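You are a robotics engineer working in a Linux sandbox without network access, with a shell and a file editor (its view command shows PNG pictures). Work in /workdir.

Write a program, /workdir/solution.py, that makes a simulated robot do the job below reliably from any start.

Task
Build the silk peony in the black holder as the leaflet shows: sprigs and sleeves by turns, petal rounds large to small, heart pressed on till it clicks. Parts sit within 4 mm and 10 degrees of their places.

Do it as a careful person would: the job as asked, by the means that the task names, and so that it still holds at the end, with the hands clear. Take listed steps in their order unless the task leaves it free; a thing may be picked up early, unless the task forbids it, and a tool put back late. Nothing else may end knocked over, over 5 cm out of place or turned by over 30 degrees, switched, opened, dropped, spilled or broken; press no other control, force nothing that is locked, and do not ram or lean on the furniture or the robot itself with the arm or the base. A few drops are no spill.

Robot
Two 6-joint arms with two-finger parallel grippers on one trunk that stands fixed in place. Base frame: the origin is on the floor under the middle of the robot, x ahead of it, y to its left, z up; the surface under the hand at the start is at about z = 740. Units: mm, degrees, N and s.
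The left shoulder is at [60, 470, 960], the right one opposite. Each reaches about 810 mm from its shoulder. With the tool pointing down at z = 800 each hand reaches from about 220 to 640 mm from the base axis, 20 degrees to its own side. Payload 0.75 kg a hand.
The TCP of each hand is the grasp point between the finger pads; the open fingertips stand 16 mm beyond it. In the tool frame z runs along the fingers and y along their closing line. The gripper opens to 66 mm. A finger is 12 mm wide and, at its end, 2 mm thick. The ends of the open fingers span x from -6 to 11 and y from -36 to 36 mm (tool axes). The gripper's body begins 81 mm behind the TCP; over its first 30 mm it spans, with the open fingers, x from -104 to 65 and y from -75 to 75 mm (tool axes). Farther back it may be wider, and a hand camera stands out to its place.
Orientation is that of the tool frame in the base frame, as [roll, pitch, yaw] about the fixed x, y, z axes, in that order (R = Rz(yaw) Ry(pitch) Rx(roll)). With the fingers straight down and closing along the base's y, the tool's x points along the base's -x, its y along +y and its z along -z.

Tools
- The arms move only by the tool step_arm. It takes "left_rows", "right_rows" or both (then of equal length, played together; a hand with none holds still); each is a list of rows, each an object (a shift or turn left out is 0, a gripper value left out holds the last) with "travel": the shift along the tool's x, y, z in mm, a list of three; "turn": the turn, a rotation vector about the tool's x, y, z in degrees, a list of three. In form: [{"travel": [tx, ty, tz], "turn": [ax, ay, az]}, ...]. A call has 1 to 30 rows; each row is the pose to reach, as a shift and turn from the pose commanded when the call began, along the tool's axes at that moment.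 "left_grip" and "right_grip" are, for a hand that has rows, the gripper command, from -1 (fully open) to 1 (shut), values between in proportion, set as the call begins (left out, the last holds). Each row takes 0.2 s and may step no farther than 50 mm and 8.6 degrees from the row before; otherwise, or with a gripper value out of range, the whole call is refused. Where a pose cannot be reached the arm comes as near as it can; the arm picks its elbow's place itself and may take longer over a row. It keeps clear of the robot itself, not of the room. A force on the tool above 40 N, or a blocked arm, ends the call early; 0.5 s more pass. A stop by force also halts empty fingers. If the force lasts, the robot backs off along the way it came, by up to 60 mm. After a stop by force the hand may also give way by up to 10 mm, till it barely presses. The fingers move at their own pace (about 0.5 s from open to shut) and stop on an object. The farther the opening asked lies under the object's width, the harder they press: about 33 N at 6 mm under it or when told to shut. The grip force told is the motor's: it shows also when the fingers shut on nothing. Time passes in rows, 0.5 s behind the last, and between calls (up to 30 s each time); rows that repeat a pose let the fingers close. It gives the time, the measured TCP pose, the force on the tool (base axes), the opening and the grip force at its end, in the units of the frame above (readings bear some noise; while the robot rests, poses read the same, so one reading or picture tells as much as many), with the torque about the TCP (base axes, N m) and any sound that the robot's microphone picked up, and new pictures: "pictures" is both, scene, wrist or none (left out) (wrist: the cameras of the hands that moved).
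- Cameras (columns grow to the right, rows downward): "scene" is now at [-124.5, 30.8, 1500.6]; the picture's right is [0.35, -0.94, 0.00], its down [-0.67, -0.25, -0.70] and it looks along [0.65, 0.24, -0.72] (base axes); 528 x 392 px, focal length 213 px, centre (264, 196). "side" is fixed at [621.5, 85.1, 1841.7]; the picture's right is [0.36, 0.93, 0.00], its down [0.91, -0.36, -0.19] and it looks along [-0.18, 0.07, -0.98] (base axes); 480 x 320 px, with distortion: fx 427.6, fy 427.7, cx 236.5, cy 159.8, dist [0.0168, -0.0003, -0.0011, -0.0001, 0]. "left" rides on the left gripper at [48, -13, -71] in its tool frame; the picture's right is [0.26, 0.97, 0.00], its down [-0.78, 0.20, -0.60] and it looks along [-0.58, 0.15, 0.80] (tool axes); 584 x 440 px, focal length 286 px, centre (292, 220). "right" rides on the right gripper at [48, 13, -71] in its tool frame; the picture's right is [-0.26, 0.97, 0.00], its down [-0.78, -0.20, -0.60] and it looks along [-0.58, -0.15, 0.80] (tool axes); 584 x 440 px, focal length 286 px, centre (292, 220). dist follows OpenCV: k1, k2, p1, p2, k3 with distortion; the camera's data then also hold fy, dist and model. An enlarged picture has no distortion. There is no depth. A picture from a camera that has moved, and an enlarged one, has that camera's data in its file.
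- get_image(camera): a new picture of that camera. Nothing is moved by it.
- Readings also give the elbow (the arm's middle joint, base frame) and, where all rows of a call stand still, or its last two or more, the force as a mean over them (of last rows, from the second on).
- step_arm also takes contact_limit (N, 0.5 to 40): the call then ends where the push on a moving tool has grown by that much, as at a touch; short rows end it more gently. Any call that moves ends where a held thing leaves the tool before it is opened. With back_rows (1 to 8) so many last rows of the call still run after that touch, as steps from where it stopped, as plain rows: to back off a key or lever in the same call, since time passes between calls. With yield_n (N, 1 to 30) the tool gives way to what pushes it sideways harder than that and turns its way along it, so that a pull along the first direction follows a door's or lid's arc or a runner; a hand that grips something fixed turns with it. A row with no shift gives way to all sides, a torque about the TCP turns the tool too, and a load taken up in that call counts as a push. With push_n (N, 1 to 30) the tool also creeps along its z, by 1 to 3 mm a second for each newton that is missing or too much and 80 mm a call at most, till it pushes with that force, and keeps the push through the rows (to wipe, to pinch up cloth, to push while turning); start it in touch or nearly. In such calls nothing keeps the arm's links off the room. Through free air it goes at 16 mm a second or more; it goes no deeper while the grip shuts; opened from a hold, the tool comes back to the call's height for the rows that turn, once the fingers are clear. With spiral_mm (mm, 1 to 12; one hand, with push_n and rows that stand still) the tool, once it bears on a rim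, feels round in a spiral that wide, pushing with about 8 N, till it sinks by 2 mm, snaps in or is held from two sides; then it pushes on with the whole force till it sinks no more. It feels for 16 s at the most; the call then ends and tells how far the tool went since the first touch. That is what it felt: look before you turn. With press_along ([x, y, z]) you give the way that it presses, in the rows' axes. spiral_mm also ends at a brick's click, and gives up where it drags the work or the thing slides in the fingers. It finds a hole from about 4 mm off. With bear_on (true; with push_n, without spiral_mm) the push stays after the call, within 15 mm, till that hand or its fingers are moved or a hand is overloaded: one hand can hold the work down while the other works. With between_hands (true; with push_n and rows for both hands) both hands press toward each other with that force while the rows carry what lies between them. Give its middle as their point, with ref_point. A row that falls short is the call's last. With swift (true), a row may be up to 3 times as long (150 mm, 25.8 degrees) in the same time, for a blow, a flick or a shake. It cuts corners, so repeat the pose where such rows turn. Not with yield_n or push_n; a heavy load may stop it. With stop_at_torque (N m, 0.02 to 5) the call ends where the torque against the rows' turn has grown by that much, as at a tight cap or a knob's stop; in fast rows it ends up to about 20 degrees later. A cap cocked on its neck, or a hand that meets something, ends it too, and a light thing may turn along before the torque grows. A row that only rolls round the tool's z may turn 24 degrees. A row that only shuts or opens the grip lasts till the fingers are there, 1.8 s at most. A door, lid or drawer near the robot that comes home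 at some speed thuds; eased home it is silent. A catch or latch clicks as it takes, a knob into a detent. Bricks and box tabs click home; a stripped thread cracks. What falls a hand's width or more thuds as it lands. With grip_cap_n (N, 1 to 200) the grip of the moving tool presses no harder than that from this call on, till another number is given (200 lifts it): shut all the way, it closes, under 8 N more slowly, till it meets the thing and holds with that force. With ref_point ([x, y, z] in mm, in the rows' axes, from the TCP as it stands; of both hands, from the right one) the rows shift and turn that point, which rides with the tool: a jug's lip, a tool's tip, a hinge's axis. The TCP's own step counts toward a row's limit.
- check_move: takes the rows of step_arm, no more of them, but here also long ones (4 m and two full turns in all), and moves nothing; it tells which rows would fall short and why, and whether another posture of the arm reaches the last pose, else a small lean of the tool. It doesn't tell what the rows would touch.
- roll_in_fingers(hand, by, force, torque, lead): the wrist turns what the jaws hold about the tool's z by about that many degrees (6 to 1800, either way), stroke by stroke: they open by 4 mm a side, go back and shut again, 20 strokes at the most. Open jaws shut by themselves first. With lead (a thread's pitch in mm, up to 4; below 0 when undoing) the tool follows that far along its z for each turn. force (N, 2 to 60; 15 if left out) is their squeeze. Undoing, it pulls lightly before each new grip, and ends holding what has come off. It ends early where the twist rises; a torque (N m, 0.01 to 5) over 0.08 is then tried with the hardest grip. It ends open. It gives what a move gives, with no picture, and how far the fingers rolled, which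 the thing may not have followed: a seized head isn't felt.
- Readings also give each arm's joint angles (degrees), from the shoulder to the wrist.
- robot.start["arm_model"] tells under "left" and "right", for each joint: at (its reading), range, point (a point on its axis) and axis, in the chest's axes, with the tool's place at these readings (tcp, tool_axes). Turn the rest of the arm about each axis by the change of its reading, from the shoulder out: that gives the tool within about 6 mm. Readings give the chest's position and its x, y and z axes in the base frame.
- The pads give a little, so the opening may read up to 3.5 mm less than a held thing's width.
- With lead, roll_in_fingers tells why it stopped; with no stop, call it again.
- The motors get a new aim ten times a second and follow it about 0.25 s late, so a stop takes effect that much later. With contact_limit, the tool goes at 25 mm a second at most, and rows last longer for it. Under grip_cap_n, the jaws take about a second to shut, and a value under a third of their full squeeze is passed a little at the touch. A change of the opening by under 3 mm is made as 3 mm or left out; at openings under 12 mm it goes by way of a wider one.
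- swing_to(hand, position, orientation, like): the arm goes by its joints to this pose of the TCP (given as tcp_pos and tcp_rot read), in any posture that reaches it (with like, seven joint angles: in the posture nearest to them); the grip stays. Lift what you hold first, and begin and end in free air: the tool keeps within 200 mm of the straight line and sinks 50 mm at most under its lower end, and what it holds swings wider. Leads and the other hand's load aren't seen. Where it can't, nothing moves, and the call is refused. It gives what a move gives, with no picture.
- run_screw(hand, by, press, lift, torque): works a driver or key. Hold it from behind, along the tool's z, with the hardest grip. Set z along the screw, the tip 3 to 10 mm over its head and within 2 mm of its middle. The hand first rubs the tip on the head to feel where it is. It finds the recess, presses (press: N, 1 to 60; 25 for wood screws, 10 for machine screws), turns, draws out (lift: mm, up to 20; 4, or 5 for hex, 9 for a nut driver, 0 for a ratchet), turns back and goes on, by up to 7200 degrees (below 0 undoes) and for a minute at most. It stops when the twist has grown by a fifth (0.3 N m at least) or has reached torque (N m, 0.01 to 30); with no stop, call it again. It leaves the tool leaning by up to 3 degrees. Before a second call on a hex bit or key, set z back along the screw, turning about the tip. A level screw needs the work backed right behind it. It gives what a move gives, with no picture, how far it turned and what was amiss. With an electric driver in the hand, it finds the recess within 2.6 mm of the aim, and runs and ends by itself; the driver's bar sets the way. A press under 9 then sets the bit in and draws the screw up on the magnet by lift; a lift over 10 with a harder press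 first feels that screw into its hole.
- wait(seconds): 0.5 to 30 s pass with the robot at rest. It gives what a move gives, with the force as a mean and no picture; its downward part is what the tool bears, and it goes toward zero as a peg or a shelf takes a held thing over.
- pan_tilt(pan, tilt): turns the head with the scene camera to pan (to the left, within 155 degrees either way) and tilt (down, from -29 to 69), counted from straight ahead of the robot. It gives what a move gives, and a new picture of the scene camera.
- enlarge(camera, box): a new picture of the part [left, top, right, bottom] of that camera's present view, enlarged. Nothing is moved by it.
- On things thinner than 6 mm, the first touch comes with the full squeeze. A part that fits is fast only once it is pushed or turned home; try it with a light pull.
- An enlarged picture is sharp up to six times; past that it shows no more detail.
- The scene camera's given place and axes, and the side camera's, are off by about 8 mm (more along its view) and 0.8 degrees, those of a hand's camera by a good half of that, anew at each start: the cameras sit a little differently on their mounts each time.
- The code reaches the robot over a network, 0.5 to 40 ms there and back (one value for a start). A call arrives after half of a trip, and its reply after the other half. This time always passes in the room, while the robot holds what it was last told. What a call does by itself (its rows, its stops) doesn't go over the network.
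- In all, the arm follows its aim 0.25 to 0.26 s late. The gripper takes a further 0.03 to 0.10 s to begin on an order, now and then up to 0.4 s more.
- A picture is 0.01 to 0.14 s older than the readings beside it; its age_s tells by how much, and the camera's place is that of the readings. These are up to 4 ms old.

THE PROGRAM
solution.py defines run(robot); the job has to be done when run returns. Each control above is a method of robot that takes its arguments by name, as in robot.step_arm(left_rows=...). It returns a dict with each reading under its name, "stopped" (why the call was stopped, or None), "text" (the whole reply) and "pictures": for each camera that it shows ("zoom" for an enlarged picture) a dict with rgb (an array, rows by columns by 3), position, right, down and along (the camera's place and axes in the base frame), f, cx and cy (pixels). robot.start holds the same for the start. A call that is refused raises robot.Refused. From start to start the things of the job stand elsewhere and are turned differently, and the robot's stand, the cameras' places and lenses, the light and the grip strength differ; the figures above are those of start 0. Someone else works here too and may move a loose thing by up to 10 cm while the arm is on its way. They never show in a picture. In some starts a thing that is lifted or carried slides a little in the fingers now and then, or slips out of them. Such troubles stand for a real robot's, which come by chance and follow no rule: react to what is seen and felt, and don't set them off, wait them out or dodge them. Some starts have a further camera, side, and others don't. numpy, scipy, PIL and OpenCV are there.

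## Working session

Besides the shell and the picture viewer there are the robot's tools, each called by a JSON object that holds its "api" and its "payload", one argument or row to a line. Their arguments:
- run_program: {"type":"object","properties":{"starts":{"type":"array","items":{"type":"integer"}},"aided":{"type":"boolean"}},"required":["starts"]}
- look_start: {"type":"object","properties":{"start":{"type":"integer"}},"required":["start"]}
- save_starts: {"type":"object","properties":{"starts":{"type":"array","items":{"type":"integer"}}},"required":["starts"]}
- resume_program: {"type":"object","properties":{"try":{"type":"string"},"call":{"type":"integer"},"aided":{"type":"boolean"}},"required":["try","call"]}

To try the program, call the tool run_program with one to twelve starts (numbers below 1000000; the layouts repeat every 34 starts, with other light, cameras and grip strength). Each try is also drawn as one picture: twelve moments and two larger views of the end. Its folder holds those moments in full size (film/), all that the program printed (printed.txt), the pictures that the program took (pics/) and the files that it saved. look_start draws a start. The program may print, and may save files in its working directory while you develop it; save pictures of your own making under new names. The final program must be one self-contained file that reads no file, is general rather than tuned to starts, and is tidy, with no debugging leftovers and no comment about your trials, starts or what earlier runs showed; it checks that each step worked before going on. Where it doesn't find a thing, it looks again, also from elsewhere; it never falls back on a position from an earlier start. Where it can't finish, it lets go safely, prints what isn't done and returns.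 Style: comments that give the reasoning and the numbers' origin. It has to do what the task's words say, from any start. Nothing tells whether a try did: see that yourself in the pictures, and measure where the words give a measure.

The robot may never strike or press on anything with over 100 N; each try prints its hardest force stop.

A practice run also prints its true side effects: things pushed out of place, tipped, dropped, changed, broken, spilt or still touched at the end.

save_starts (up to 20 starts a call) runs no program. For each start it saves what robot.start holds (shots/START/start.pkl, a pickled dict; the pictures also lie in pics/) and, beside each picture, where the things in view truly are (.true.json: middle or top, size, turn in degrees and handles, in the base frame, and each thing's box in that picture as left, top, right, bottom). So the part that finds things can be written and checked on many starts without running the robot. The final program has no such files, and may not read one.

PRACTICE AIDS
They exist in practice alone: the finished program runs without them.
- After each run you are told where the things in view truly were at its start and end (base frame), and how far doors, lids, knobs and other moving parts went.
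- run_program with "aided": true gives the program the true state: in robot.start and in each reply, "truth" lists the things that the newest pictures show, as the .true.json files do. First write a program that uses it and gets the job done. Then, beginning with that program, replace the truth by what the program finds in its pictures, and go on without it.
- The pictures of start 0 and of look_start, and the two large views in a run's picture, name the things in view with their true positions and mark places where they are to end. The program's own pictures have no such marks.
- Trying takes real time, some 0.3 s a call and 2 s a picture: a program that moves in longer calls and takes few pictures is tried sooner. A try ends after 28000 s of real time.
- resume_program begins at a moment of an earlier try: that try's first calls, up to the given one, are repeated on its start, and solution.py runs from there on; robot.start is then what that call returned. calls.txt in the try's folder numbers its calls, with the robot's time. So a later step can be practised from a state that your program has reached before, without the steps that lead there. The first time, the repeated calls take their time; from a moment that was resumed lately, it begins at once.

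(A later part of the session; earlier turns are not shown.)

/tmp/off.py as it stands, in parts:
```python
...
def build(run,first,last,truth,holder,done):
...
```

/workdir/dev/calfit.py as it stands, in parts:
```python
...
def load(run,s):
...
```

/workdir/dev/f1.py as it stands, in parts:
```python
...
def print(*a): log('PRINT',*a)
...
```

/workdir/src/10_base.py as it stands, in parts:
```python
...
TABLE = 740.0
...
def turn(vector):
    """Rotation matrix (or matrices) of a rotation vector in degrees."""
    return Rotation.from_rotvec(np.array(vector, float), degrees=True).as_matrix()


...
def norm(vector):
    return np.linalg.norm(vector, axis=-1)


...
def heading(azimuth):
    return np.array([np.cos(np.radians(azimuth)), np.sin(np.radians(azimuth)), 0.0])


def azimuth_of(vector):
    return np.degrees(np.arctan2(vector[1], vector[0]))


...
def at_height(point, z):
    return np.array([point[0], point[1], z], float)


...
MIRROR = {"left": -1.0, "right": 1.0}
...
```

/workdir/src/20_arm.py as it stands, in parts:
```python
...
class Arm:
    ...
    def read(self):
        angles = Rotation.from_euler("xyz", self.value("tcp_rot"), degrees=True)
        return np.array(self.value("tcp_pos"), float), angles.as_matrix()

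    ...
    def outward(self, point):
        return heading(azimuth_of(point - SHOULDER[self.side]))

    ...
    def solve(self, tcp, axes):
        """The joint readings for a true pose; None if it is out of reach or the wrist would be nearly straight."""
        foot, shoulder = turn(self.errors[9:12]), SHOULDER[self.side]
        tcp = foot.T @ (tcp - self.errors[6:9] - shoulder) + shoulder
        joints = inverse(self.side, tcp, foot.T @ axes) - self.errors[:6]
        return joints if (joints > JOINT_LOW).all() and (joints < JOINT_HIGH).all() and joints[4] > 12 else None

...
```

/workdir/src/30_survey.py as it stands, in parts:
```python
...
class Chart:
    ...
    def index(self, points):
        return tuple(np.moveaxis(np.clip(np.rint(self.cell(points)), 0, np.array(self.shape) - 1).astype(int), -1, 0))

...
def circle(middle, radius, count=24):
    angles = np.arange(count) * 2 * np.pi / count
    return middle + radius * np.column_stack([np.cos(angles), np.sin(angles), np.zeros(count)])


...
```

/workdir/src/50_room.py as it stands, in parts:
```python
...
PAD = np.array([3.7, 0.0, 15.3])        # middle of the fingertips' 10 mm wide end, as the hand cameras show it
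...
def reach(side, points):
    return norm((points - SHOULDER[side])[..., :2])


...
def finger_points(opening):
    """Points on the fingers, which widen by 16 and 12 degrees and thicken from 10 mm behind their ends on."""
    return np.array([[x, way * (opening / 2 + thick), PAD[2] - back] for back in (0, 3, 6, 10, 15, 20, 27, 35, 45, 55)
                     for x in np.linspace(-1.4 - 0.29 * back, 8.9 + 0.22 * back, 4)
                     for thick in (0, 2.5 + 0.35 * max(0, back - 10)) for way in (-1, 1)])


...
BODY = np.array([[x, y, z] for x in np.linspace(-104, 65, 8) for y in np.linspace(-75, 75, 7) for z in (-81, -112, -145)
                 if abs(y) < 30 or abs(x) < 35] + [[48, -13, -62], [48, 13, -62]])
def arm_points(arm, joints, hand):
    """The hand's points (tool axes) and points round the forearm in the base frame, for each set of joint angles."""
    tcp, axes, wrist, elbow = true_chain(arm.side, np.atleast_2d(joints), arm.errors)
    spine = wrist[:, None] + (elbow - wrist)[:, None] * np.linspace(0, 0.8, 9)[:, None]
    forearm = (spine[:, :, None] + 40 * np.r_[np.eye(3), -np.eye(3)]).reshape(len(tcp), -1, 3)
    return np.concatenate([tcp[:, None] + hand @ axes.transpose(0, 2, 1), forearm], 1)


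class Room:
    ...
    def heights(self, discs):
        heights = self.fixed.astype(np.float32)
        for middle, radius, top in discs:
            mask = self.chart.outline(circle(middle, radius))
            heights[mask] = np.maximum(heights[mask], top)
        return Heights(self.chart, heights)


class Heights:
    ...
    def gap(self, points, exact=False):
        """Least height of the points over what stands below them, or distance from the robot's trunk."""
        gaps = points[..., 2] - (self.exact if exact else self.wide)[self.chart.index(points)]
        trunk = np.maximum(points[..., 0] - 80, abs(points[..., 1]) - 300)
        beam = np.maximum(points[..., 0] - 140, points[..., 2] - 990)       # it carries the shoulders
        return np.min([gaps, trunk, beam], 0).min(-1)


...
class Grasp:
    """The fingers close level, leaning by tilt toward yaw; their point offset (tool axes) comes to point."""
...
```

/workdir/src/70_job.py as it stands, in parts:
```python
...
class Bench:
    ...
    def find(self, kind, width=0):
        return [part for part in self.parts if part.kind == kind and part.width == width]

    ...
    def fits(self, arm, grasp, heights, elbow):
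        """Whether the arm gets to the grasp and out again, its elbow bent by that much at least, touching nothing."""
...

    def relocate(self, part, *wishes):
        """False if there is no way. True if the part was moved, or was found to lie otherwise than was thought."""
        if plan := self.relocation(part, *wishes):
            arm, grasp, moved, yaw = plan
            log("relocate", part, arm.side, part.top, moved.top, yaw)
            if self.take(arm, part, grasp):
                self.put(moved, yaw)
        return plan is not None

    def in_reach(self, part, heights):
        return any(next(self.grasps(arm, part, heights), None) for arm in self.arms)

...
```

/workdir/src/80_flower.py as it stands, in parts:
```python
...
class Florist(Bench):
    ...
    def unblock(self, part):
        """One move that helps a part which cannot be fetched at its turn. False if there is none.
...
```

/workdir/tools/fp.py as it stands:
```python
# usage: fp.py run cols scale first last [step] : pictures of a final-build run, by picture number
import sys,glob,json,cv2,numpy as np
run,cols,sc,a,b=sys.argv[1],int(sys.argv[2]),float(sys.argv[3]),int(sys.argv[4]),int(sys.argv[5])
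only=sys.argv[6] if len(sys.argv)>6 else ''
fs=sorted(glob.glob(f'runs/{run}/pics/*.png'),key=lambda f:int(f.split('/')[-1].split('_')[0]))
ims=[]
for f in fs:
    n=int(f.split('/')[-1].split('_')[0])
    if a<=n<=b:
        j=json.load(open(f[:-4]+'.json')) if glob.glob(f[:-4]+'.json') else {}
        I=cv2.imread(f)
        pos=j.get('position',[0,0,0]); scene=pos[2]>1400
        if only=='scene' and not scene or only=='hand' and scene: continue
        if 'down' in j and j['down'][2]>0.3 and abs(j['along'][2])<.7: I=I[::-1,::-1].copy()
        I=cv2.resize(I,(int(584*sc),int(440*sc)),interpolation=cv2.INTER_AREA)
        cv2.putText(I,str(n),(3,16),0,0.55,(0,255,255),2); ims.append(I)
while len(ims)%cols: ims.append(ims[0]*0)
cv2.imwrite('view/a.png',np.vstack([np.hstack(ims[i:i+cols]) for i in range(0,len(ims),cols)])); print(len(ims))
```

{"api": "run_program", "payload": {
  "starts": [349,350,351,352,353,354,355,356,357,358]
}}

```text
start 349: the program ran to its end; ended at 1851 s after 1407 calls; force stops 0; side effects: none; picture: runs/101_start349/film.png
truly, at the start (base frame, mm): stem holder middle [550.0, 174.0, 760.0], turned 42.0 degrees; flower stem middle [343.0, 249.0, 757.0], turned 174.0 degrees; leaf sprig middle [445.0, -167.0, 746.0], turned 94.0 degrees; stem sleeve middle [337.0, 78.0, 745.0], turned -132.0 degrees; leaf sprig middle [509.0, -131.0, 746.0], turned -92.0 degrees; stem sleeve middle [322.0, -77.0, 751.0], turned -125.0 degrees; leaf sprig middle [624.0, -148.0, 746.0], turned 76.0 degrees; stem sleeve middle [375.0, -167.0, 759.0], turned -139.0 degrees; calyx middle [570.0, -83.0, 746.0], turned 94.0 degrees; petal round middle [776.0, 532.0, 747.0], turned 151.0 degrees; petal round middle [468.0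, 388.0, 751.0], turned -78.0 degrees; petal round middle [497.0, 546.0, 754.0], turned -43.0 degrees; petal round middle [617.0, 358.0, 754.0], turned 44.0 degrees; petal round middle [627.0, 40.0, 753.0], turned 10.0 degrees; petal round middle [450.0, 49.0, 752.0], turned 64.0 degrees; petal round middle [534.0, 0.0, 750.0], turned -96.0 degrees
truly, at the end (base frame, mm): stem holder middle [550.0, 174.0, 760.0], turned 42.0 degrees; flower stem middle [551.0, 174.0, 868.0], turned -71.0 degrees; leaf sprig middle [551.0, 173.0, 818.0], turned 123.0 degrees; stem sleeve middle [551.0, 174.0, 832.0], turned 141.0 degrees; leaf sprig middle [551.0, 174.0, 849.0], turned -1.0 degrees; stem sleeve middle [551.0, 174.0, 863.0], turned -94.0 degrees; leaf sprig middle [551.0, 174.0, 879.0], turned -125.0 degrees; calyx middle [551.0, 174.0, 910.0], turned 129.0 degrees; petal round middle [551.0, 174.0, 923.0], turned 94.0 degrees; petal round middle [551.0, 174.0, 935.0], turned -98.0 degrees; petal round middle [551.0, 174.0, 945.0], turned -87.0 degrees; petal round middle [551.0, 174.0, 953.0], turned 26.0 degrees; petal round middle [551.0, 174.0, 959.0], turned -56.0 degrees; petal round middle [551.0, 174.0, 965.0], turned 75.0 degrees; petal round middle [551.0, 174.0, 971.0], turned -108.0 degrees; stamen ring middle [551.0, 174.0, 976.0], turned -105.0 degrees
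Trying again, since the sprig did not go in.
Trying again, since the sprig did not go in.
Trying again, since the 122 mm petal round cannot be reached.
Trying again, since the 122 mm petal round cannot be reached.
Trying again, since the heart did not go in.
The peony is built, and its heart has clicked home.

start 350: the program ran to its end; ended at 1330 s after 1063 calls; force stops 0; side effects: none; picture: runs/101_start350/film.png
truly, at the start (base frame, mm): stem holder middle [562.0, 134.0, 760.0], turned -97.0 degrees; flower stem middle [355.0, 233.0, 757.0], turned 180.0 degrees; leaf sprig middle [442.0, -186.0, 746.0], turned -92.0 degrees; stem sleeve middle [331.0, -62.0, 751.0], turned -15.0 degrees; leaf sprig middle [511.0, -217.0, 746.0], turned -96.0 degrees; stem sleeve middle [467.0, -83.0, 751.0], turned -16.0 degrees; leaf sprig middle [600.0, -146.0, 746.0], turned -84.0 degrees; stem sleeve middle [356.0, -337.0, 751.0], turned -40.0 degrees; calyx middle [528.0, -104.0, 746.0], turned -48.0 degrees; petal round middle [652.0, 416.0, 747.0], turned -108.0 degrees; petal round middle [463.0, 295.0, 751.0], turned -65.0 degrees; petal round middle [478.0, 451.0, 754.0], turned 8.0 degrees; petal round middle [607.0, 263.0, 754.0], turned 133.0 degrees; petal round middle [619.0, -10.0, 753.0], turned -32.0 degrees; petal round middle [413.0, 78.0, 752.0], turned -14.0 degrees; petal round middle [421.0, 4.0, 750.0], turned 83.0 degrees
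truly, at the end (base frame, mm): stem holder middle [562.0, 134.0, 760.0], turned -97.0 degrees; flower stem middle [562.0, 134.0, 868.0], turned -72.0 degrees; leaf sprig middle [562.0, 133.0, 818.0], turned 169.0 degrees; stem sleeve middle [562.0, 133.0, 832.0], turned 14.0 degrees; leaf sprig middle [562.0, 134.0, 879.0], turned -70.0 degrees; leaf sprig middle [562.0, 133.0, 849.0], turned -149.0 degrees; stem sleeve middle [561.0, 134.0, 893.0], turned 40.0 degrees; calyx middle [562.0, 134.0, 910.0], turned -11.0 degrees; petal round middle [561.0, 134.0, 923.0], turned -139.0 degrees; petal round middle [562.0, 134.0, 935.0], turned -49.0 degrees; petal round middle [562.0, 133.0, 945.0], turned 6.0 degrees; petal round middle [562.0, 134.0, 953.0], turned 150.0 degrees; petal round middle [666.0, 30.0, 753.0], turned -43.0 degrees; petal round middle [413.0, 78.0, 752.0], turned -14.0 degrees; petal round middle [421.0, 4.0, 750.0], turned 83.0 degrees; stamen ring middle [532.0, 18.0, 748.0], turned -113.0 degrees
Trying again, since the 70 mm petal round cannot be reached.
Trying again, since the 70 mm petal round cannot be reached.
Trying again, since the 70 mm petal round cannot be reached.
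Trying again, since the 70 mm petal round cannot be reached.
Trying again, since the 70 mm petal round cannot be reached.
Trying again, since the 70 mm petal round cannot be reached.
Trying again, since the 70 mm petal round cannot be reached.
Trying again, since the 70 mm petal round cannot be reached.
Trying again, since the 70 mm petal round cannot be reached.
Trying again, since the 70 mm petal round cannot be reached.
Trying again, since the 70 mm petal round cannot be reached.
Not finished: the 70 mm petal round cannot be reached. Still to go on: 70 mm petal round, 56 mm petal round, 42 mm petal round, stamen, heart

start 351: the program ran to its end; ended at 1858 s after 1369 calls; force stops 0; side effects: none; picture: runs/101_start351/film.png
truly, at the start (base frame, mm): stem holder middle [455.0, 14.0, 760.0], turned 0.0 degrees; flower stem middle [297.0, 137.0, 757.0], turned -178.0 degrees; leaf sprig middle [393.0, -245.0, 746.0], turned -90.0 degrees; stem sleeve middle [441.0, 87.0, 751.0], turned 168.0 degrees; leaf sprig middle [459.0, -280.0, 746.0], turned -95.0 degrees; stem sleeve middle [355.0, -180.0, 751.0], turned -14.0 degrees; leaf sprig middle [577.0, -278.0, 746.0], turned 126.0 degrees; stem sleeve middle [269.0, -360.0, 751.0], turned 133.0 degrees; calyx middle [361.0, -351.0, 746.0], turned 104.0 degrees; petal round middle [589.0, 400.0, 747.0], turned -179.0 degrees; petal round middle [433.0, 197.0, 751.0], turned 25.0 degrees; petal round middle [389.0, 363.0, 754.0], turned -115.0 degrees; petal round middle [614.0, 264.0, 754.0], turned 22.0 degrees; petal round middle [574.0, -20.0, 753.0], turned -86.0 degrees; petal round middle [414.0, -110.0, 752.0], turned -134.0 degrees; petal round middle [529.0, -118.0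, 750.0], turned 33.0 degrees
truly, at the end (base frame, mm): stem holder middle [455.0, 14.0, 760.0], turned 0.0 degrees; flower stem middle [455.0, 14.0, 868.0], turned -88.0 degrees; leaf sprig middle [455.0, 14.0, 818.0], turned -63.0 degrees; stem sleeve middle [454.0, 13.0, 863.0], turned -170.0 degrees; leaf sprig middle [455.0, 14.0, 849.0], turned -177.0 degrees; stem sleeve middle [455.0, 14.0, 832.0], turned 7.0 degrees; leaf sprig middle [455.0, 13.0, 879.0], turned -104.0 degrees; stem sleeve middle [455.0, 13.0, 893.0], turned 130.0 degrees; calyx middle [455.0, 13.0, 910.0], turned -162.0 degrees; petal round middle [454.0, 14.0, 923.0], turned 151.0 degrees; petal round middle [455.0, 13.0, 935.0], turned 42.0 degrees; petal round middle [455.0, 14.0, 945.0], turned -117.0 degrees; petal round middle [455.0, 14.0, 953.0], turned -7.0 degrees; petal round middle [454.0, 14.0, 959.0], turned -68.0 degrees; petal round middle [455.0, 14.0, 965.0], turned -74.0 degrees; petal round middle [454.0, 14.0, 971.0], turned 30.0 degrees
The peony is built, and its heart has clicked home.

start 352: the program ran to its end; ended at 1772 s after 1274 calls; force stops 0; side effects: none; picture: runs/101_start352/film.png
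truly, at the start (base frame, mm): stem holder middle [432.0, 153.0, 760.0], turned -110.0 degrees; flower stem middle [297.0, 242.0, 757.0], turned -176.0 degrees; leaf sprig middle [393.0, -145.0, 746.0], turned -90.0 degrees; stem sleeve middle [281.0, 32.0, 745.0], turned -90.0 degrees; leaf sprig middle [459.0, -144.0, 746.0], turned -103.0 degrees; stem sleeve middle [268.0, -128.0, 751.0], turned -96.0 degrees; leaf sprig middle [536.0, -131.0, 746.0], turned -81.0 degrees; stem sleeve middle [406.0, -37.0, 751.0], turned 62.0 degrees; calyx middle [427.0, -274.0, 746.0], turned -155.0 degrees; petal round middle [651.0, 478.0, 747.0], turned -158.0 degrees; petal round middle [394.0, 351.0, 751.0], turned 0.0 degrees; petal round middle [406.0, 497.0, 754.0], turned 79.0 degrees; petal round middle [566.0, 300.0, 754.0], turned -70.0 degrees; petal round middle [588.0, 6.0, 753.0], turned -102.0 degrees; petal round middle [394.0, 21.0, 752.0], turned 170.0 degrees; petal round middle [486.0, 28.0, 750.0], turned 159.0 degrees
truly, at the end (base frame, mm): stem holder middle [432.0, 153.0, 760.0], turned -110.0 degrees; flower stem middle [432.0, 153.0, 868.0], turned -20.0 degrees; leaf sprig middle [433.0, 153.0, 818.0], turned -61.0 degrees; stem sleeve middle [432.0, 153.0, 832.0], turned -170.0 degrees; leaf sprig middle [432.0, 153.0, 849.0], turned 23.0 degrees; stem sleeve middle [433.0, 153.0, 893.0], turned -35.0 degrees; leaf sprig middle [433.0, 153.0, 879.0], turned -113.0 degrees; stem sleeve middle [433.0, 153.0, 863.0], turned 58.0 degrees; calyx middle [433.0, 153.0, 910.0], turned -109.0 degrees; petal round middle [433.0, 153.0, 923.0], turned 162.0 degrees; petal round middle [432.0, 154.0, 935.0], turned 10.0 degrees; petal round middle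 [432.0, 153.0, 945.0], turned 66.0 degrees; petal round middle [432.0, 153.0, 953.0], turned -91.0 degrees; petal round middle [432.0, 154.0, 959.0], turned 101.0 degrees; petal round middle [433.0, 154.0, 965.0], turned 106.0 degrees; petal round middle [433.0, 153.0, 971.0], turned 133.0 degrees
Trying again, since the stamen is not where it was, or stands on its head.
The peony is built, and its heart has clicked home.

start 353: the program ran to its end; ended at 1815 s after 1197 calls; force stops 0; side effects: none; picture: runs/101_start353/film.png
truly, at the start (base frame, mm): stem holder middle [521.0, 54.0, 760.0], turned -72.0 degrees; flower stem middle [301.0, 142.0, 757.0], turned -179.0 degrees; leaf sprig middle [395.0, -296.0, 746.0], turned -87.0 degrees; stem sleeve middle [407.0, -17.0, 751.0], turned 144.0 degrees; leaf sprig middle [462.0, -260.0, 746.0], turned -88.0 degrees; stem sleeve middle [372.0, -146.0, 751.0], turned -105.0 degrees; leaf sprig middle [618.0, -207.0, 746.0], turned -90.0 degrees; stem sleeve middle [292.0, -355.0, 751.0], turned -43.0 degrees; calyx middle [300.0, -15.0, 746.0], turned 94.0 degrees; petal round middle [560.0, 412.0, 747.0], turned 165.0 degrees; petal round middle [431.0, 226.0, 751.0], turned -74.0 degrees; petal round middle [389.0, 410.0, 754.0], turned 98.0 degrees; petal round middle [578.0, 219.0, 754.0], turned 68.0 degrees; petal round middle [558.0, -64.0, 753.0], turned -2.0 degrees; petal round middle [387.0, -82.0, 752.0], turned 39.0 degrees; petal round middle [470.0, -83.0, 750.0], turned 65.0 degrees
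truly, at the end (base frame, mm): stem holder middle [521.0, 54.0, 760.0], turned -72.0 degrees; flower stem middle [521.0, 54.0, 868.0], turned -82.0 degrees; leaf sprig middle [521.0, 54.0, 849.0], turned -169.0 degrees; stem sleeve middle [521.0, 54.0, 832.0], turned 153.0 degrees; leaf sprig middle [522.0, 54.0, 818.0], turned -46.0 degrees; stem sleeve middle [521.0, 53.0, 863.0], turned -83.0 degrees; leaf sprig middle [522.0, 54.0, 879.0], turned -109.0 degrees; stem sleeve middle [521.0, 54.0, 893.0], turned -20.0 degrees; calyx middle [522.0, 54.0, 911.0], turned 131.0 degrees; petal round middle [522.0, 54.0, 924.0], turned 150.0 degrees; petal round middle [534.0, 70.0, 964.0], turned -59.0 degrees; petal round middle [389.0, 410.0, 754.0], turned 98.0 degrees; petal round middle [578.0, 219.0, 754.0], turned 68.0 degrees; petal round middle [558.0, -64.0, 753.0], turned -2.0 degrees; petal round middle [513.0, 168.0, 752.0], turned 71.0 degrees; petal round middle [470.0, -83.0, 750.0], turned 65.0 degrees
Trying again, since the left arm stopped short: stopped in row 19 (left hand): the held thing left the tool; the commanded pose is now the measured one.
Trying again, since the 112 mm petal round is not in sight.
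Trying again, since the 112 mm petal round is not in sight.
Trying again, since the 112 mm petal round is not in sight.
Trying again, since the 112 mm petal round is not in sight.
Trying again, since the 112 mm petal round is not where it was, or stands on its head.
Trying again, since the 112 mm petal round is not in sight.
Trying again, since the 112 mm petal round is not in sight.
Trying again, since the 112 mm petal round is not in sight.
Trying again, since the 112 mm petal round is not in sight.
Trying again, since the 112 mm petal round is not where it was, or stands on its head.
Not finished: the 112 mm petal round is not where it was, or stands on its head. Still to go on: 112 mm petal round, 98 mm petal round, 84 mm petal round, 70 mm petal round, 56 mm petal round, 42 mm petal round, stamen, heart

start 354: the program ran to its end; ended at 1967 s after 1397 calls; force stops 0; side effects: none; picture: runs/101_start354/film.png
truly, at the start (base frame, mm): stem holder middle [489.0, 13.0, 760.0], turned -49.0 degrees; flower stem middle [349.0, 113.0, 757.0], turned -176.0 degrees; leaf sprig middle [454.0, -346.0, 746.0], turned -95.0 degrees; stem sleeve middle [341.0, -40.0, 751.0], turned -125.0 degrees; leaf sprig middle [509.0, -295.0, 746.0], turned -90.0 degrees; stem sleeve middle [407.0, -264.0, 751.0], turned 154.0 degrees; leaf sprig middle [599.0, -394.0, 746.0], turned 71.0 degrees; stem sleeve middle [350.0, -433.0, 751.0], turned 79.0 degrees; calyx middle [404.0, -349.0, 746.0], turned 168.0 degrees; petal round middle [727.0, 352.0, 747.0], turned -80.0 degrees; petal round middle [468.0, 183.0, 751.0], turned 173.0 degrees; petal round middle [473.0, 340.0, 754.0], turned -155.0 degrees; petal round middle [625.0, 211.0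, 754.0], turned -10.0 degrees; petal round middle [608.0, -249.0, 753.0], turned -6.0 degrees; petal round middle [446.0, -130.0, 752.0], turned 156.0 degrees; petal round middle [584.0, -143.0, 750.0], turned -112.0 degrees
truly, at the end (base frame, mm): stem holder middle [489.0, 13.0, 760.0], turned -49.0 degrees; flower stem middle [490.0, 12.0, 868.0], turned -86.0 degrees; leaf sprig middle [490.0, 12.0, 818.0], turned -44.0 degrees; stem sleeve middle [489.0, 12.0, 832.0], turned -97.0 degrees; leaf sprig middle [490.0, 12.0, 879.0], turned 73.0 degrees; stem sleeve middle [489.0, 13.0, 863.0], turned 164.0 degrees; leaf sprig middle [489.0, 12.0, 849.0], turned -168.0 degrees; stem sleeve middle [489.0, 12.0, 893.0], turned 168.0 degrees; calyx middle [489.0, 13.0, 910.0], turned -133.0 degrees; petal round middle [489.0, 12.0, 923.0], turned -114.0 degrees; petal round middle [489.0, 12.0, 935.0], turned -169.0 degrees; petal round middle [489.0, 12.0, 945.0], turned -155.0 degrees; petal round middle [489.0, 12.0, 953.0], turned -25.0 degrees; petal round middle [489.0, 13.0, 959.0], turned 43.0 degrees; petal round middle [489.0, 12.0, 965.0], turned 165.0 degrees; petal round middle [489.0, 12.0, 971.0], turned -70.0 degrees
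The peony is built, and its heart has clicked home.

start 355: the program ran to its end; ended at 1644 s after 1217 calls; force stops 0; side effects: none; picture: runs/101_start355/film.png
truly, at the start (base frame, mm): stem holder middle [537.0, 127.0, 760.0], turned 173.0 degrees; flower stem middle [297.0, 205.0, 757.0], turned -173.0 degrees; leaf sprig middle [388.0, -172.0, 746.0], turned -87.0 degrees; stem sleeve middle [297.0, -75.0, 759.0], turned 157.0 degrees; leaf sprig middle [460.0, -217.0, 746.0], turned -86.0 degrees; stem sleeve middle [309.0, -176.0, 759.0], turned -40.0 degrees; leaf sprig middle [577.0, -174.0, 746.0], turned 113.0 degrees; stem sleeve middle [342.0, -307.0, 751.0], turned 169.0 degrees; calyx middle [471.0, -101.0, 746.0], turned 29.0 degrees; petal round middle [610.0, 448.0, 747.0], turned -33.0 degrees; petal round middle [443.0, 299.0, 751.0], turned -85.0 degrees; petal round middle [417.0, 467.0, 754.0], turned -107.0 degrees; petal round middle [580.0, 288.0, 754.0], turned 91.0 degrees; petal round middle [569.0, -15.0, 753.0], turned 67.0 degrees; petal round middle [388.0, -26.0, 752.0], turned 58.0 degrees; petal round middle [379.0, 56.0, 750.0], turned -37.0 degrees
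truly, at the end (base frame, mm): stem holder middle [537.0, 127.0, 760.0], turned 173.0 degrees; flower stem middle [537.0, 127.0, 868.0], turned -73.0 degrees; leaf sprig middle [537.0, 127.0, 818.0], turned -45.0 degrees; stem sleeve middle [537.0, 127.0, 832.0], turned 149.0 degrees; leaf sprig middle [537.0, 127.0, 849.0], turned -179.0 degrees; stem sleeve middle [537.0, 127.0, 863.0], turned -39.0 degrees; leaf sprig middle [537.0, 128.0, 879.0], turned 81.0 degrees; stem sleeve middle [537.0, 128.0, 893.0], turned -106.0 degrees; calyx middle [537.0, 128.0, 910.0], turned 20.0 degrees; petal round middle [537.0, 128.0, 923.0], turned -62.0 degrees; petal round middle [536.0, 128.0, 935.0], turned -81.0 degrees; petal round middle [537.0, 128.0, 945.0], turned -109.0 degrees; petal round middle [537.0, 128.0, 953.0], turned 76.0 degrees; petal round middle [537.0, 128.0, 959.0], turned 50.0 degrees; petal round middle [537.0, 127.0, 965.0], turned 80.0 degrees; petal round middle [537.0, 127.0, 971.0], turned -20.0 degrees
Trying again, since the sleeve cannot be held over its place.
Trying again, since the sleeve cannot be held over its place.
The peony is built, and its heart has clicked home.

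start 356: the program ran to its end; ended at 1802 s after 1305 calls; force stops 0; side effects: none; picture: runs/101_start356/film.png
truly, at the start (base frame, mm): stem holder middle [451.0, 61.0, 760.0], turned -61.0 degrees; flower stem middle [306.0, 150.0, 757.0], turned 174.0 degrees; leaf sprig middle [392.0, -250.0, 746.0], turned 80.0 degrees; stem sleeve middle [297.0, 2.0, 751.0], turned 8.0 degrees; leaf sprig middle [467.0, -282.0, 746.0], turned -86.0 degrees; stem sleeve middle [275.0, -113.0, 751.0], turned 128.0 degrees; leaf sprig middle [545.0, -311.0, 746.0], turned -68.0 degrees; stem sleeve middle [260.0, -372.0, 751.0], turned 135.0 degrees; calyx middle [624.0, -171.0, 746.0], turned -131.0 degrees; petal round middle [584.0, 436.0, 747.0], turned -36.0 degrees; petal round middle [418.0, 214.0, 751.0], turned 164.0 degrees; petal round middle [388.0, 387.0, 754.0], turned 41.0 degrees; petal round middle [565.0, 243.0, 754.0], turned -161.0 degrees; petal round middle [601.0, -39.0, 753.0], turned 5.0 degrees; petal round middle [394.0, -76.0, 752.0], turned 15.0 degrees; petal round middle [481.0, -125.0, 750.0], turned 30.0 degrees
truly, at the end (base frame, mm): stem holder middle [451.0, 61.0, 760.0], turned -61.0 degrees; flower stem middle [450.0, 61.0, 868.0], turned -94.0 degrees; leaf sprig middle [450.0, 62.0, 818.0], turned 110.0 degrees; stem sleeve middle [450.0, 61.0, 832.0], turned 29.0 degrees; leaf sprig middle [450.0, 61.0, 849.0], turned 152.0 degrees; stem sleeve middle [450.0, 62.0, 863.0], turned 164.0 degrees; leaf sprig middle [450.0, 61.0, 879.0], turned 26.0 degrees; stem sleeve middle [450.0, 61.0, 893.0], turned 108.0 degrees; calyx middle [451.0, 61.0, 910.0], turned 156.0 degrees; petal round middle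 [450.0, 62.0, 923.0], turned -73.0 degrees; petal round middle [450.0, 61.0, 935.0], turned 154.0 degrees; petal round middle [450.0, 61.0, 945.0], turned 37.0 degrees; petal round middle [450.0, 61.0, 953.0], turned 146.0 degrees; petal round middle [450.0, 61.0, 959.0], turned 9.0 degrees; petal round middle [450.0, 61.0, 965.0], turned 0.0 degrees; petal round middle [450.0, 62.0, 971.0], turned -72.0 degrees
Trying again, since the left arm stopped short: stopped in row 10 (left hand): the held thing left the tool; the commanded pose is now the measured one.
The peony is built, and its heart has clicked home.

start 357: the program ran to its end; ended at 1582 s after 1133 calls; force stops 0; side effects: none; picture: runs/101_start357/film.png
truly, at the start (base frame, mm): stem holder middle [520.0, 48.0, 760.0], turned 74.0 degrees; flower stem middle [301.0, 132.0, 757.0], turned 177.0 degrees; leaf sprig middle [405.0, -225.0, 746.0], turned -98.0 degrees; stem sleeve middle [355.0, -143.0, 751.0], turned -109.0 degrees; leaf sprig middle [468.0, -222.0, 746.0], turned -86.0 degrees; leaf sprig middle [543.0, -205.0, 746.0], turned -95.0 degrees; stem sleeve middle [358.0, -334.0, 751.0], turned 151.0 degrees; calyx middle [443.0, -343.0, 746.0], turned 141.0 degrees; petal round middle [709.0, 346.0, 747.0], turned -178.0 degrees; petal round middle [424.0, 232.0, 751.0], turned -82.0 degrees; petal round middle [354.0, 390.0, 754.0], turned -135.0 degrees; petal round middle [595.0, 214.0, 754.0], turned -5.0 degrees; petal round middle [571.0, -84.0, 753.0], turned 2.0 degrees; petal round middle [389.0, -26.0, 752.0], turned 15.0 degrees; petal round middle [465.0, -98.0, 750.0], turned 96.0 degrees; stamen ring middle [319.0, -159.0, 756.0],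 turned -1.0 degrees
truly, at the end (base frame, mm): stem holder middle [520.0, 48.0, 760.0], turned 74.0 degrees; flower stem middle [520.0, 48.0, 868.0], turned -83.0 degrees; leaf sprig middle [520.0, 48.0, 818.0], turned -36.0 degrees; stem sleeve middle [520.0, 48.0, 863.0], turned -57.0 degrees; leaf sprig middle [520.0, 48.0, 849.0], turned -163.0 degrees; leaf sprig middle [520.0, 47.0, 879.0], turned -101.0 degrees; stem sleeve middle [520.0, 48.0, 893.0], turned -113.0 degrees; calyx middle [520.0, 47.0, 910.0], turned -153.0 degrees; petal round middle [520.0, 47.0, 923.0], turned 154.0 degrees; petal round middle [521.0, 48.0, 935.0], turned -110.0 degrees; petal round middle [520.0, 48.0, 945.0], turned -111.0 degrees; petal round middle [521.0, 48.0, 953.0], turned -23.0 degrees; petal round middle [520.0, 48.0, 959.0], turned 42.0 degrees; petal round middle [520.0, 48.0, 965.0], turned 18.0 degrees; petal round middle [520.0, 48.0, 971.0], turned 156.0 degrees; stamen ring middle [520.0, 48.0, 976.0], turned 25.0 degrees
The peony is built, and its heart has clicked home.

start 358: the program ran to its end; ended at 1771 s after 1290 calls; force stops 0; side effects: none; picture: runs/101_start358/film.png
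truly, at the start (base frame, mm): stem holder middle [408.0, 72.0, 760.0], turned 80.0 degrees; flower stem middle [308.0, 203.0, 757.0], turned 180.0 degrees; leaf sprig middle [390.0, -256.0, 746.0], turned -102.0 degrees; stem sleeve middle [320.0, 2.0, 751.0], turned -168.0 degrees; leaf sprig middle [459.0, -245.0, 746.0], turned -90.0 degrees; stem sleeve middle [355.0, -153.0, 751.0], turned 152.0 degrees; leaf sprig middle [538.0, -237.0, 746.0], turned -94.0 degrees; stem sleeve middle [409.0, -377.0, 751.0], turned 100.0 degrees; calyx middle [527.0, -354.0, 746.0], turned 55.0 degrees; petal round middle [629.0, 405.0, 747.0], turned -20.0 degrees; petal round middle [421.0, 239.0, 751.0], turned -69.0 degrees; petal round middle [387.0, 409.0, 754.0], turned -6.0 degrees; petal round middle [601.0, 181.0, 754.0], turned 62.0 degrees; petal round middle [534.0, 33.0, 753.0], turned 145.0 degrees; petal round middle [402.0, -93.0, 752.0], turned 31.0 degrees; petal round middle [489.0, -77.0, 750.0], turned -109.0 degrees
truly, at the end (base frame, mm): stem holder middle [408.0, 72.0, 760.0], turned 80.0 degrees; flower stem middle [408.0, 71.0, 868.0], turned -88.0 degrees; leaf sprig middle [407.0, 71.0, 818.0], turned 159.0 degrees; stem sleeve middle [407.0, 71.0, 832.0], turned -156.0 degrees; leaf sprig middle [407.0, 72.0, 849.0], turned -144.0 degrees; stem sleeve middle [407.0, 72.0, 863.0], turned 104.0 degrees; leaf sprig middle [407.0, 72.0, 879.0], turned -49.0 degrees; stem sleeve middle [407.0, 72.0, 893.0], turned 126.0 degrees; calyx middle [408.0, 72.0, 910.0], turned 5.0 degrees; petal round middle [408.0, 72.0, 923.0], turned -65.0 degrees; petal round middle [408.0, 72.0, 935.0], turned -85.0 degrees; petal round middle [408.0, 72.0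, 945.0], turned -16.0 degrees; petal round middle [408.0, 72.0, 953.0], turned 40.0 degrees; petal round middle [407.0, 72.0, 959.0], turned -60.0 degrees; petal round middle [408.0, 72.0, 965.0], turned 27.0 degrees; petal round middle [408.0, 72.0, 971.0], turned -125.0 degrees
The peony is built, and its heart has clicked home.
```

```bash
cd /workdir; for s in 350 353; do ls runs/101_start$s/pics | grep png | sed 's/_.*//' | sort -n | awk -v s=$s '(s==350 && $1>900 && $1<1030)||(s==353 && $1>730 && $1<860)' | tr '\n' ' '; echo; done; python3 tools/fp.py 101_start350 6 0.42 940 1000; cp view/a.png view/b.png; python3 tools/fp.py 101_start353 6 0.42 760 815
```

```text
916 919 953 958 959 960 961 962 963 964 965 966 967 972 973 974 975 976 977 978 979 980 981 986 987 988 989 990 991 992 993 994 995 1000 1001 1002 1003 1004 1005 1006 1007 1008 1009 1014 1015 1016 1017 1018 1019 1020 1021 1022 1023 1029 
753 756 758 775 776 777 778 779 780 781 782 783 784 785 788 790 792 794 796 798 800 804 807 809 811 813 815 817 823 824 825 826 827 828 829 830 831 832 833 836 838 840 842 845 849 851 853 855 857 859 
36
24
```

View /workdir/view/b.png

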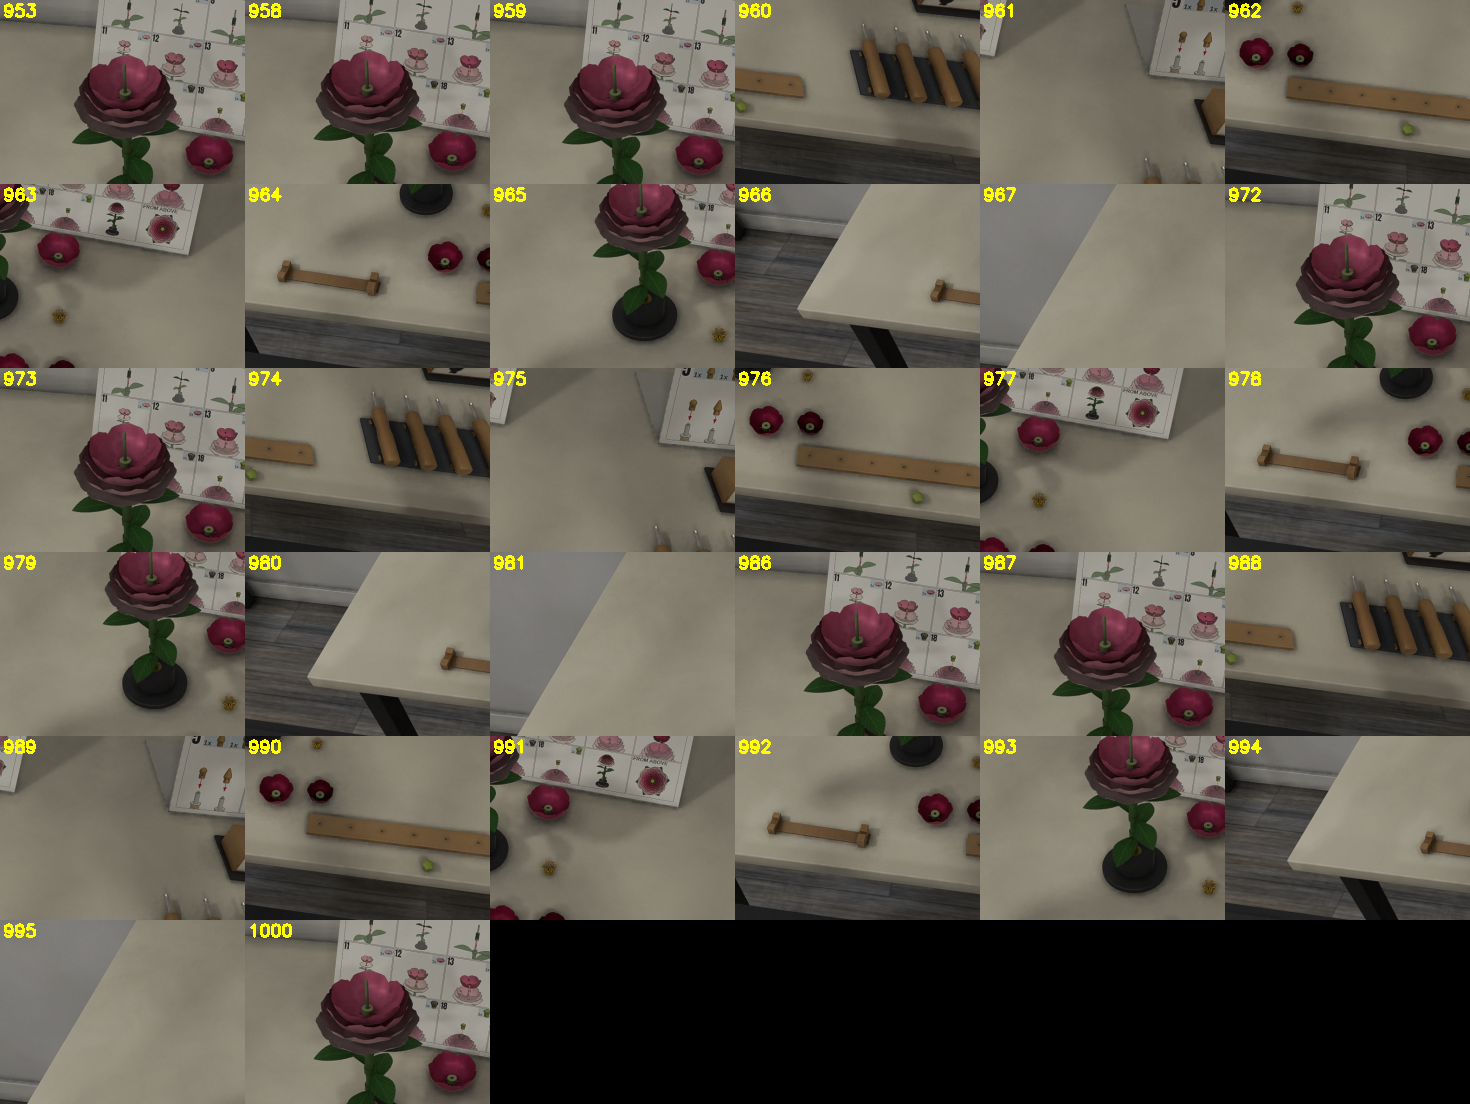

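View /workdir/view/a.png

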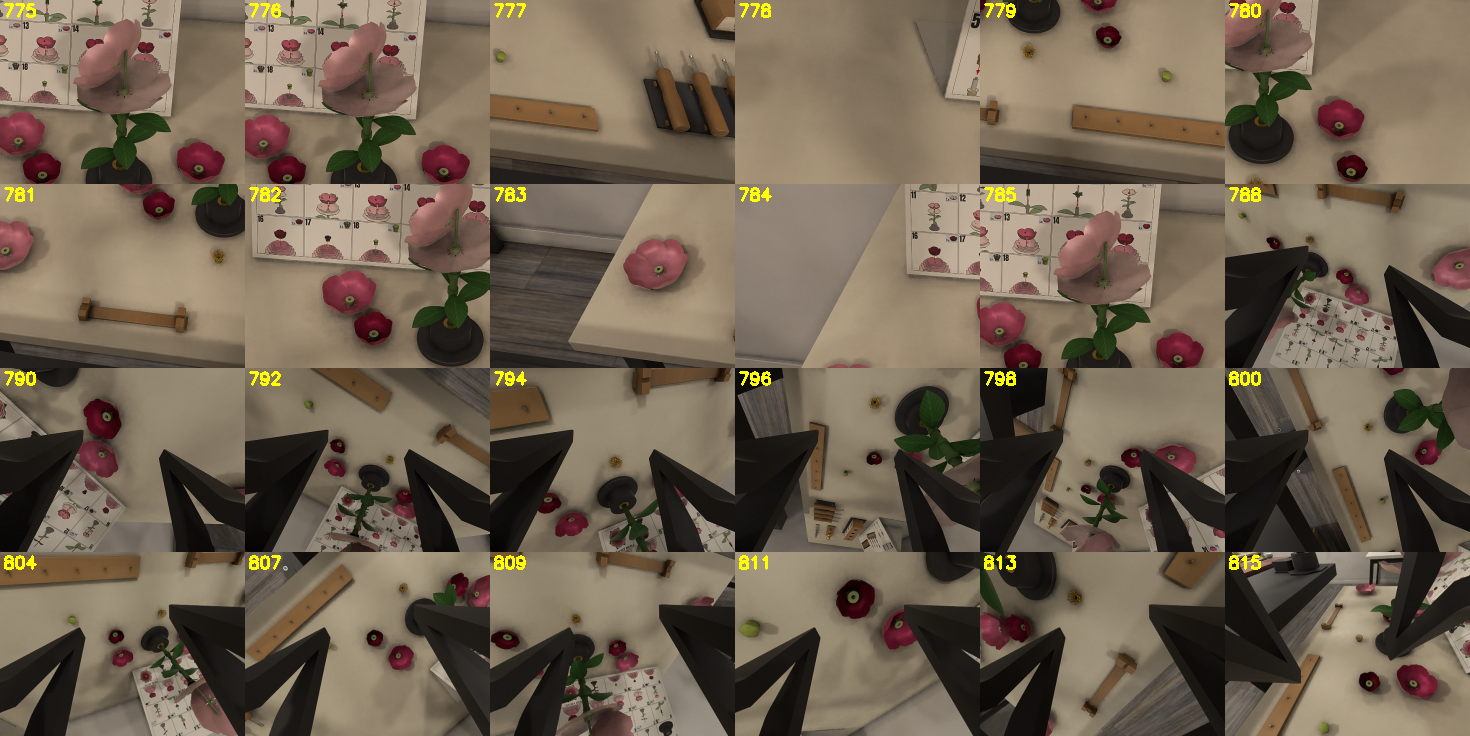

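```bash
cd /workdir; cat > /tmp/t4.py <<'E'
import glob,json,cv2,numpy as np
fs=sorted(glob.glob('/workdir/runs/101_start350/pics/*_zoom.png'),key=lambda f:int(f.split('/')[-1].split('_')[0]))
ims=[]
for f in fs:
    n=int(f.split('/')[-1].split('_')[0])
    if n>960: break
    j=json.load(open(f[:-4]+'.json')); P=np.array([640,10,750])-j['position']; A=np.array([j['right'],j['down'],j['along']])@P
    I=cv2.imread(f); u,v=j['cx']+j['f']*A[0]/A[2],j['cy']+j['f']*A[1]/A[2]
    if A[2]>0 and -20<u<I.shape[1]+20 and -20<v<I.shape[0]+20 and (j['position'][2]>1400 or np.linalg.norm(P)<260):
        I=cv2.resize(I,(240,180),interpolation=cv2.INTER_AREA); cv2.putText(I,str(n),(3,16),0,0.55,(0,255,255),2); ims.append(I)
ims=ims[:24]
while len(ims)%6: ims.append(ims[0]*0)
cv2.imwrite('/workdir/view/a.png',np.vstack([np.hstack(ims[i:i+6]) for i in range(0,len(ims),6)]))
E
python3 /tmp/t4.py; awk '$1>80 && $1<260' runs/101_start350/calls.txt | awk '{printf "%s",substr($4,1,1)} END{print ""}'
```

```text
sssssssssssssssssseeeeeeeessesesssssssssssssssessesssssssssssssssssssssssseeeeeeeeessesessssssssssssssssssssssesesssssssssssssssessessssssssssssssssssssssssssssessesesssssssssssss
```

View /workdir/view/a.png

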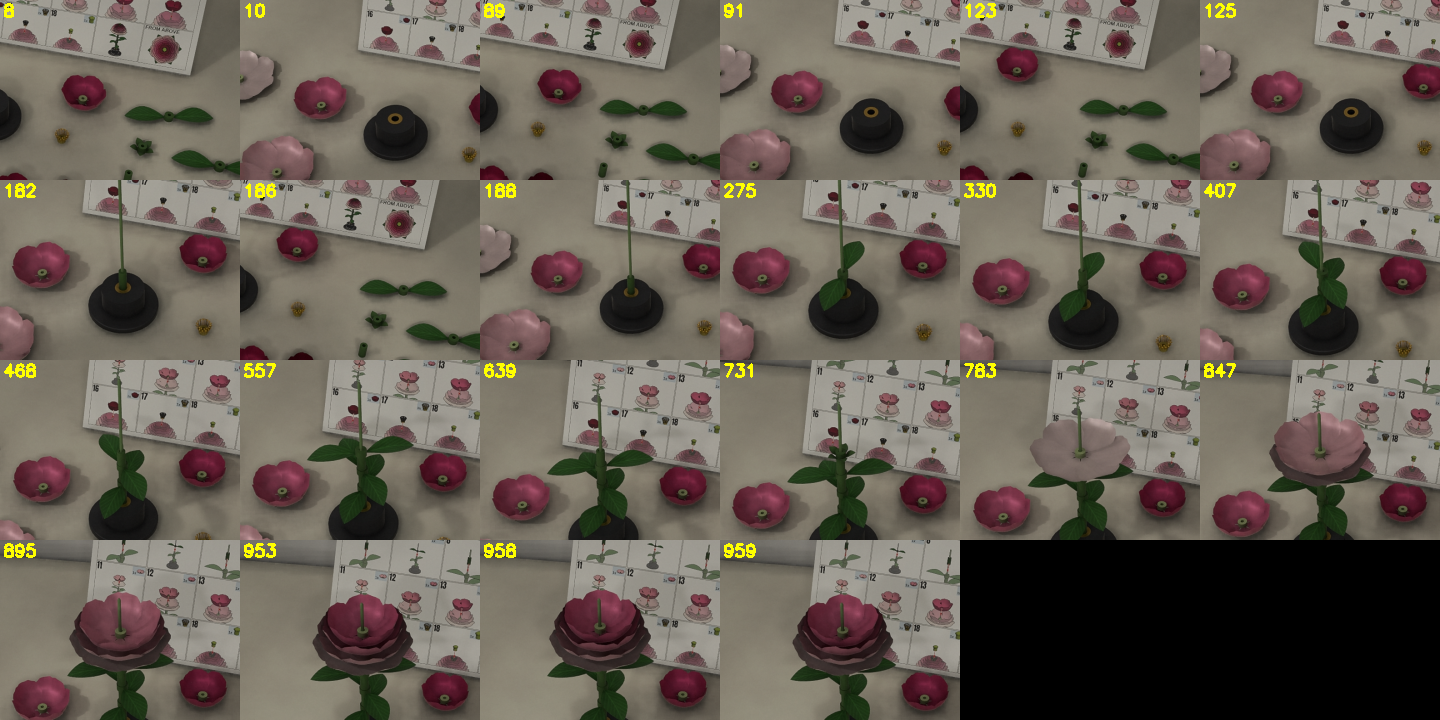

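```bash
cd /workdir; awk '$1>62 && $1<112' runs/101_start350/calls.txt | awk '{printf "%s:%s%s ",$1,$2,substr($4,1,1)} END{print ""}'; cat > /tmp/t5.py <<'E'
exec(open('/tmp/off.py').read())
T=dict(zip((122,112,98,84,70,56,42),[(652,416),(463,295),(478,451),(607,263),(619,-10),(413,78),(421,4)]))
class Hit(Exception): pass
def log(*a):
    if a[0] in('draw','travel','relocate'): raise Hit([str(x) for x in a])
for first in (86,120):
    B=build('101_start350',5,first,T,(562,134),0); B.parts=[p for p in B.parts]; p=B.find('round',70)[0]
    try: print(B.in_reach(p,B.heights(p)),B.unblock(p))
    except Hit as e: print(e)
H=B.heights(p)
for arm in B.arms:
  out=arm.outward(p.top); print(arm.side,reach(arm.side,p.top))
  for swing in (0,30,-30):
    row=[]
    for tilt in (25,35,45,55,65):
        yaw=azimuth_of(out)+swing; g=Grasp(p,yaw,tilt); g.axes,g.opening=g.axes@turn([0,0,90*MIRROR[arm.side]]),24
        g.tcp=at_height(p.top-heading(yaw)*31,TABLE+18)-g.axes@PAD; j=arm.solve(g.tcp,g.axes)
        row.append('--' if j is None else '%3.0f/%4.0f/%2.0f/%s'%(H.gap(g.tcp + finger_points(g.opening + 1) @ g.axes.T, exact=True),H.gap(arm_points(arm,j,BODY))[0],j[1],B.fits(arm,g,H,22)))
    print(swing,*row)
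print('lane',[(a,bool((H.exact[H.chart.index(np.concatenate([circle(p.top-heading(a)*l,39) for l in range(20,41,10)]))]==TABLE).all())) for a in (-90,-60,-36,0,20,40,60)])
E
ls runs/101_start350/pics | grep zoom.png | sed 's/_.*//' | sort -n | head -34 | tr '\n' ' '; python3 /tmp/t5.py 2>&1 | cut -c1-260
```

```text
63:91.0s 64:91.0g 65:93.9s 66:93.9g 67:98.0s 68:98.0g 69:102.8s 70:115.3e 71:115.3e 72:115.4e 73:115.4e 74:115.4e 75:115.5e 76:115.5e 77:115.5e 78:121.8s 79:126.6s 80:128.4s 81:129.5s 82:130.4s 83:131.4s 84:132.1s 85:132.9s 86:134.8s 87:135.9s 88:138.1s 89:139.0s 90:140.6s 91:142.3s 92:143.2s 93:144.0s 94:144.7s 95:145.4s 96:146.4s 97:148.1s 98:152.6s 99:152.6e 100:152.6e 101:152.7e 102:152.7e 103:152.7e 104:152.8e 105:152.8e 106:152.8e 107:161.6s 108:166.0s 109:166.0e 110:168.6s 111:168.6e 
005 006 007 008 009 010 011 012 085 087 088 089 090 091 092 093 120 121 122 123 124 125 126 127 131 133 151 155 182 183 184 185 186 187 Traceback (most recent call last):
  File "/tmp/t5.py", line 7, in <module>
    B=build('101_start350',5,first,T,(562,134),0); B.parts=[p for p in B.parts]; p=B.find('round',70)[0]
  File "<string>", line 16, in build
  File "<string>", line 6, in pic
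FileNotFoundError: [Errno 2] No such file or directory: '/workdir/runs/101_start350/pics/086_zoom.json'
```

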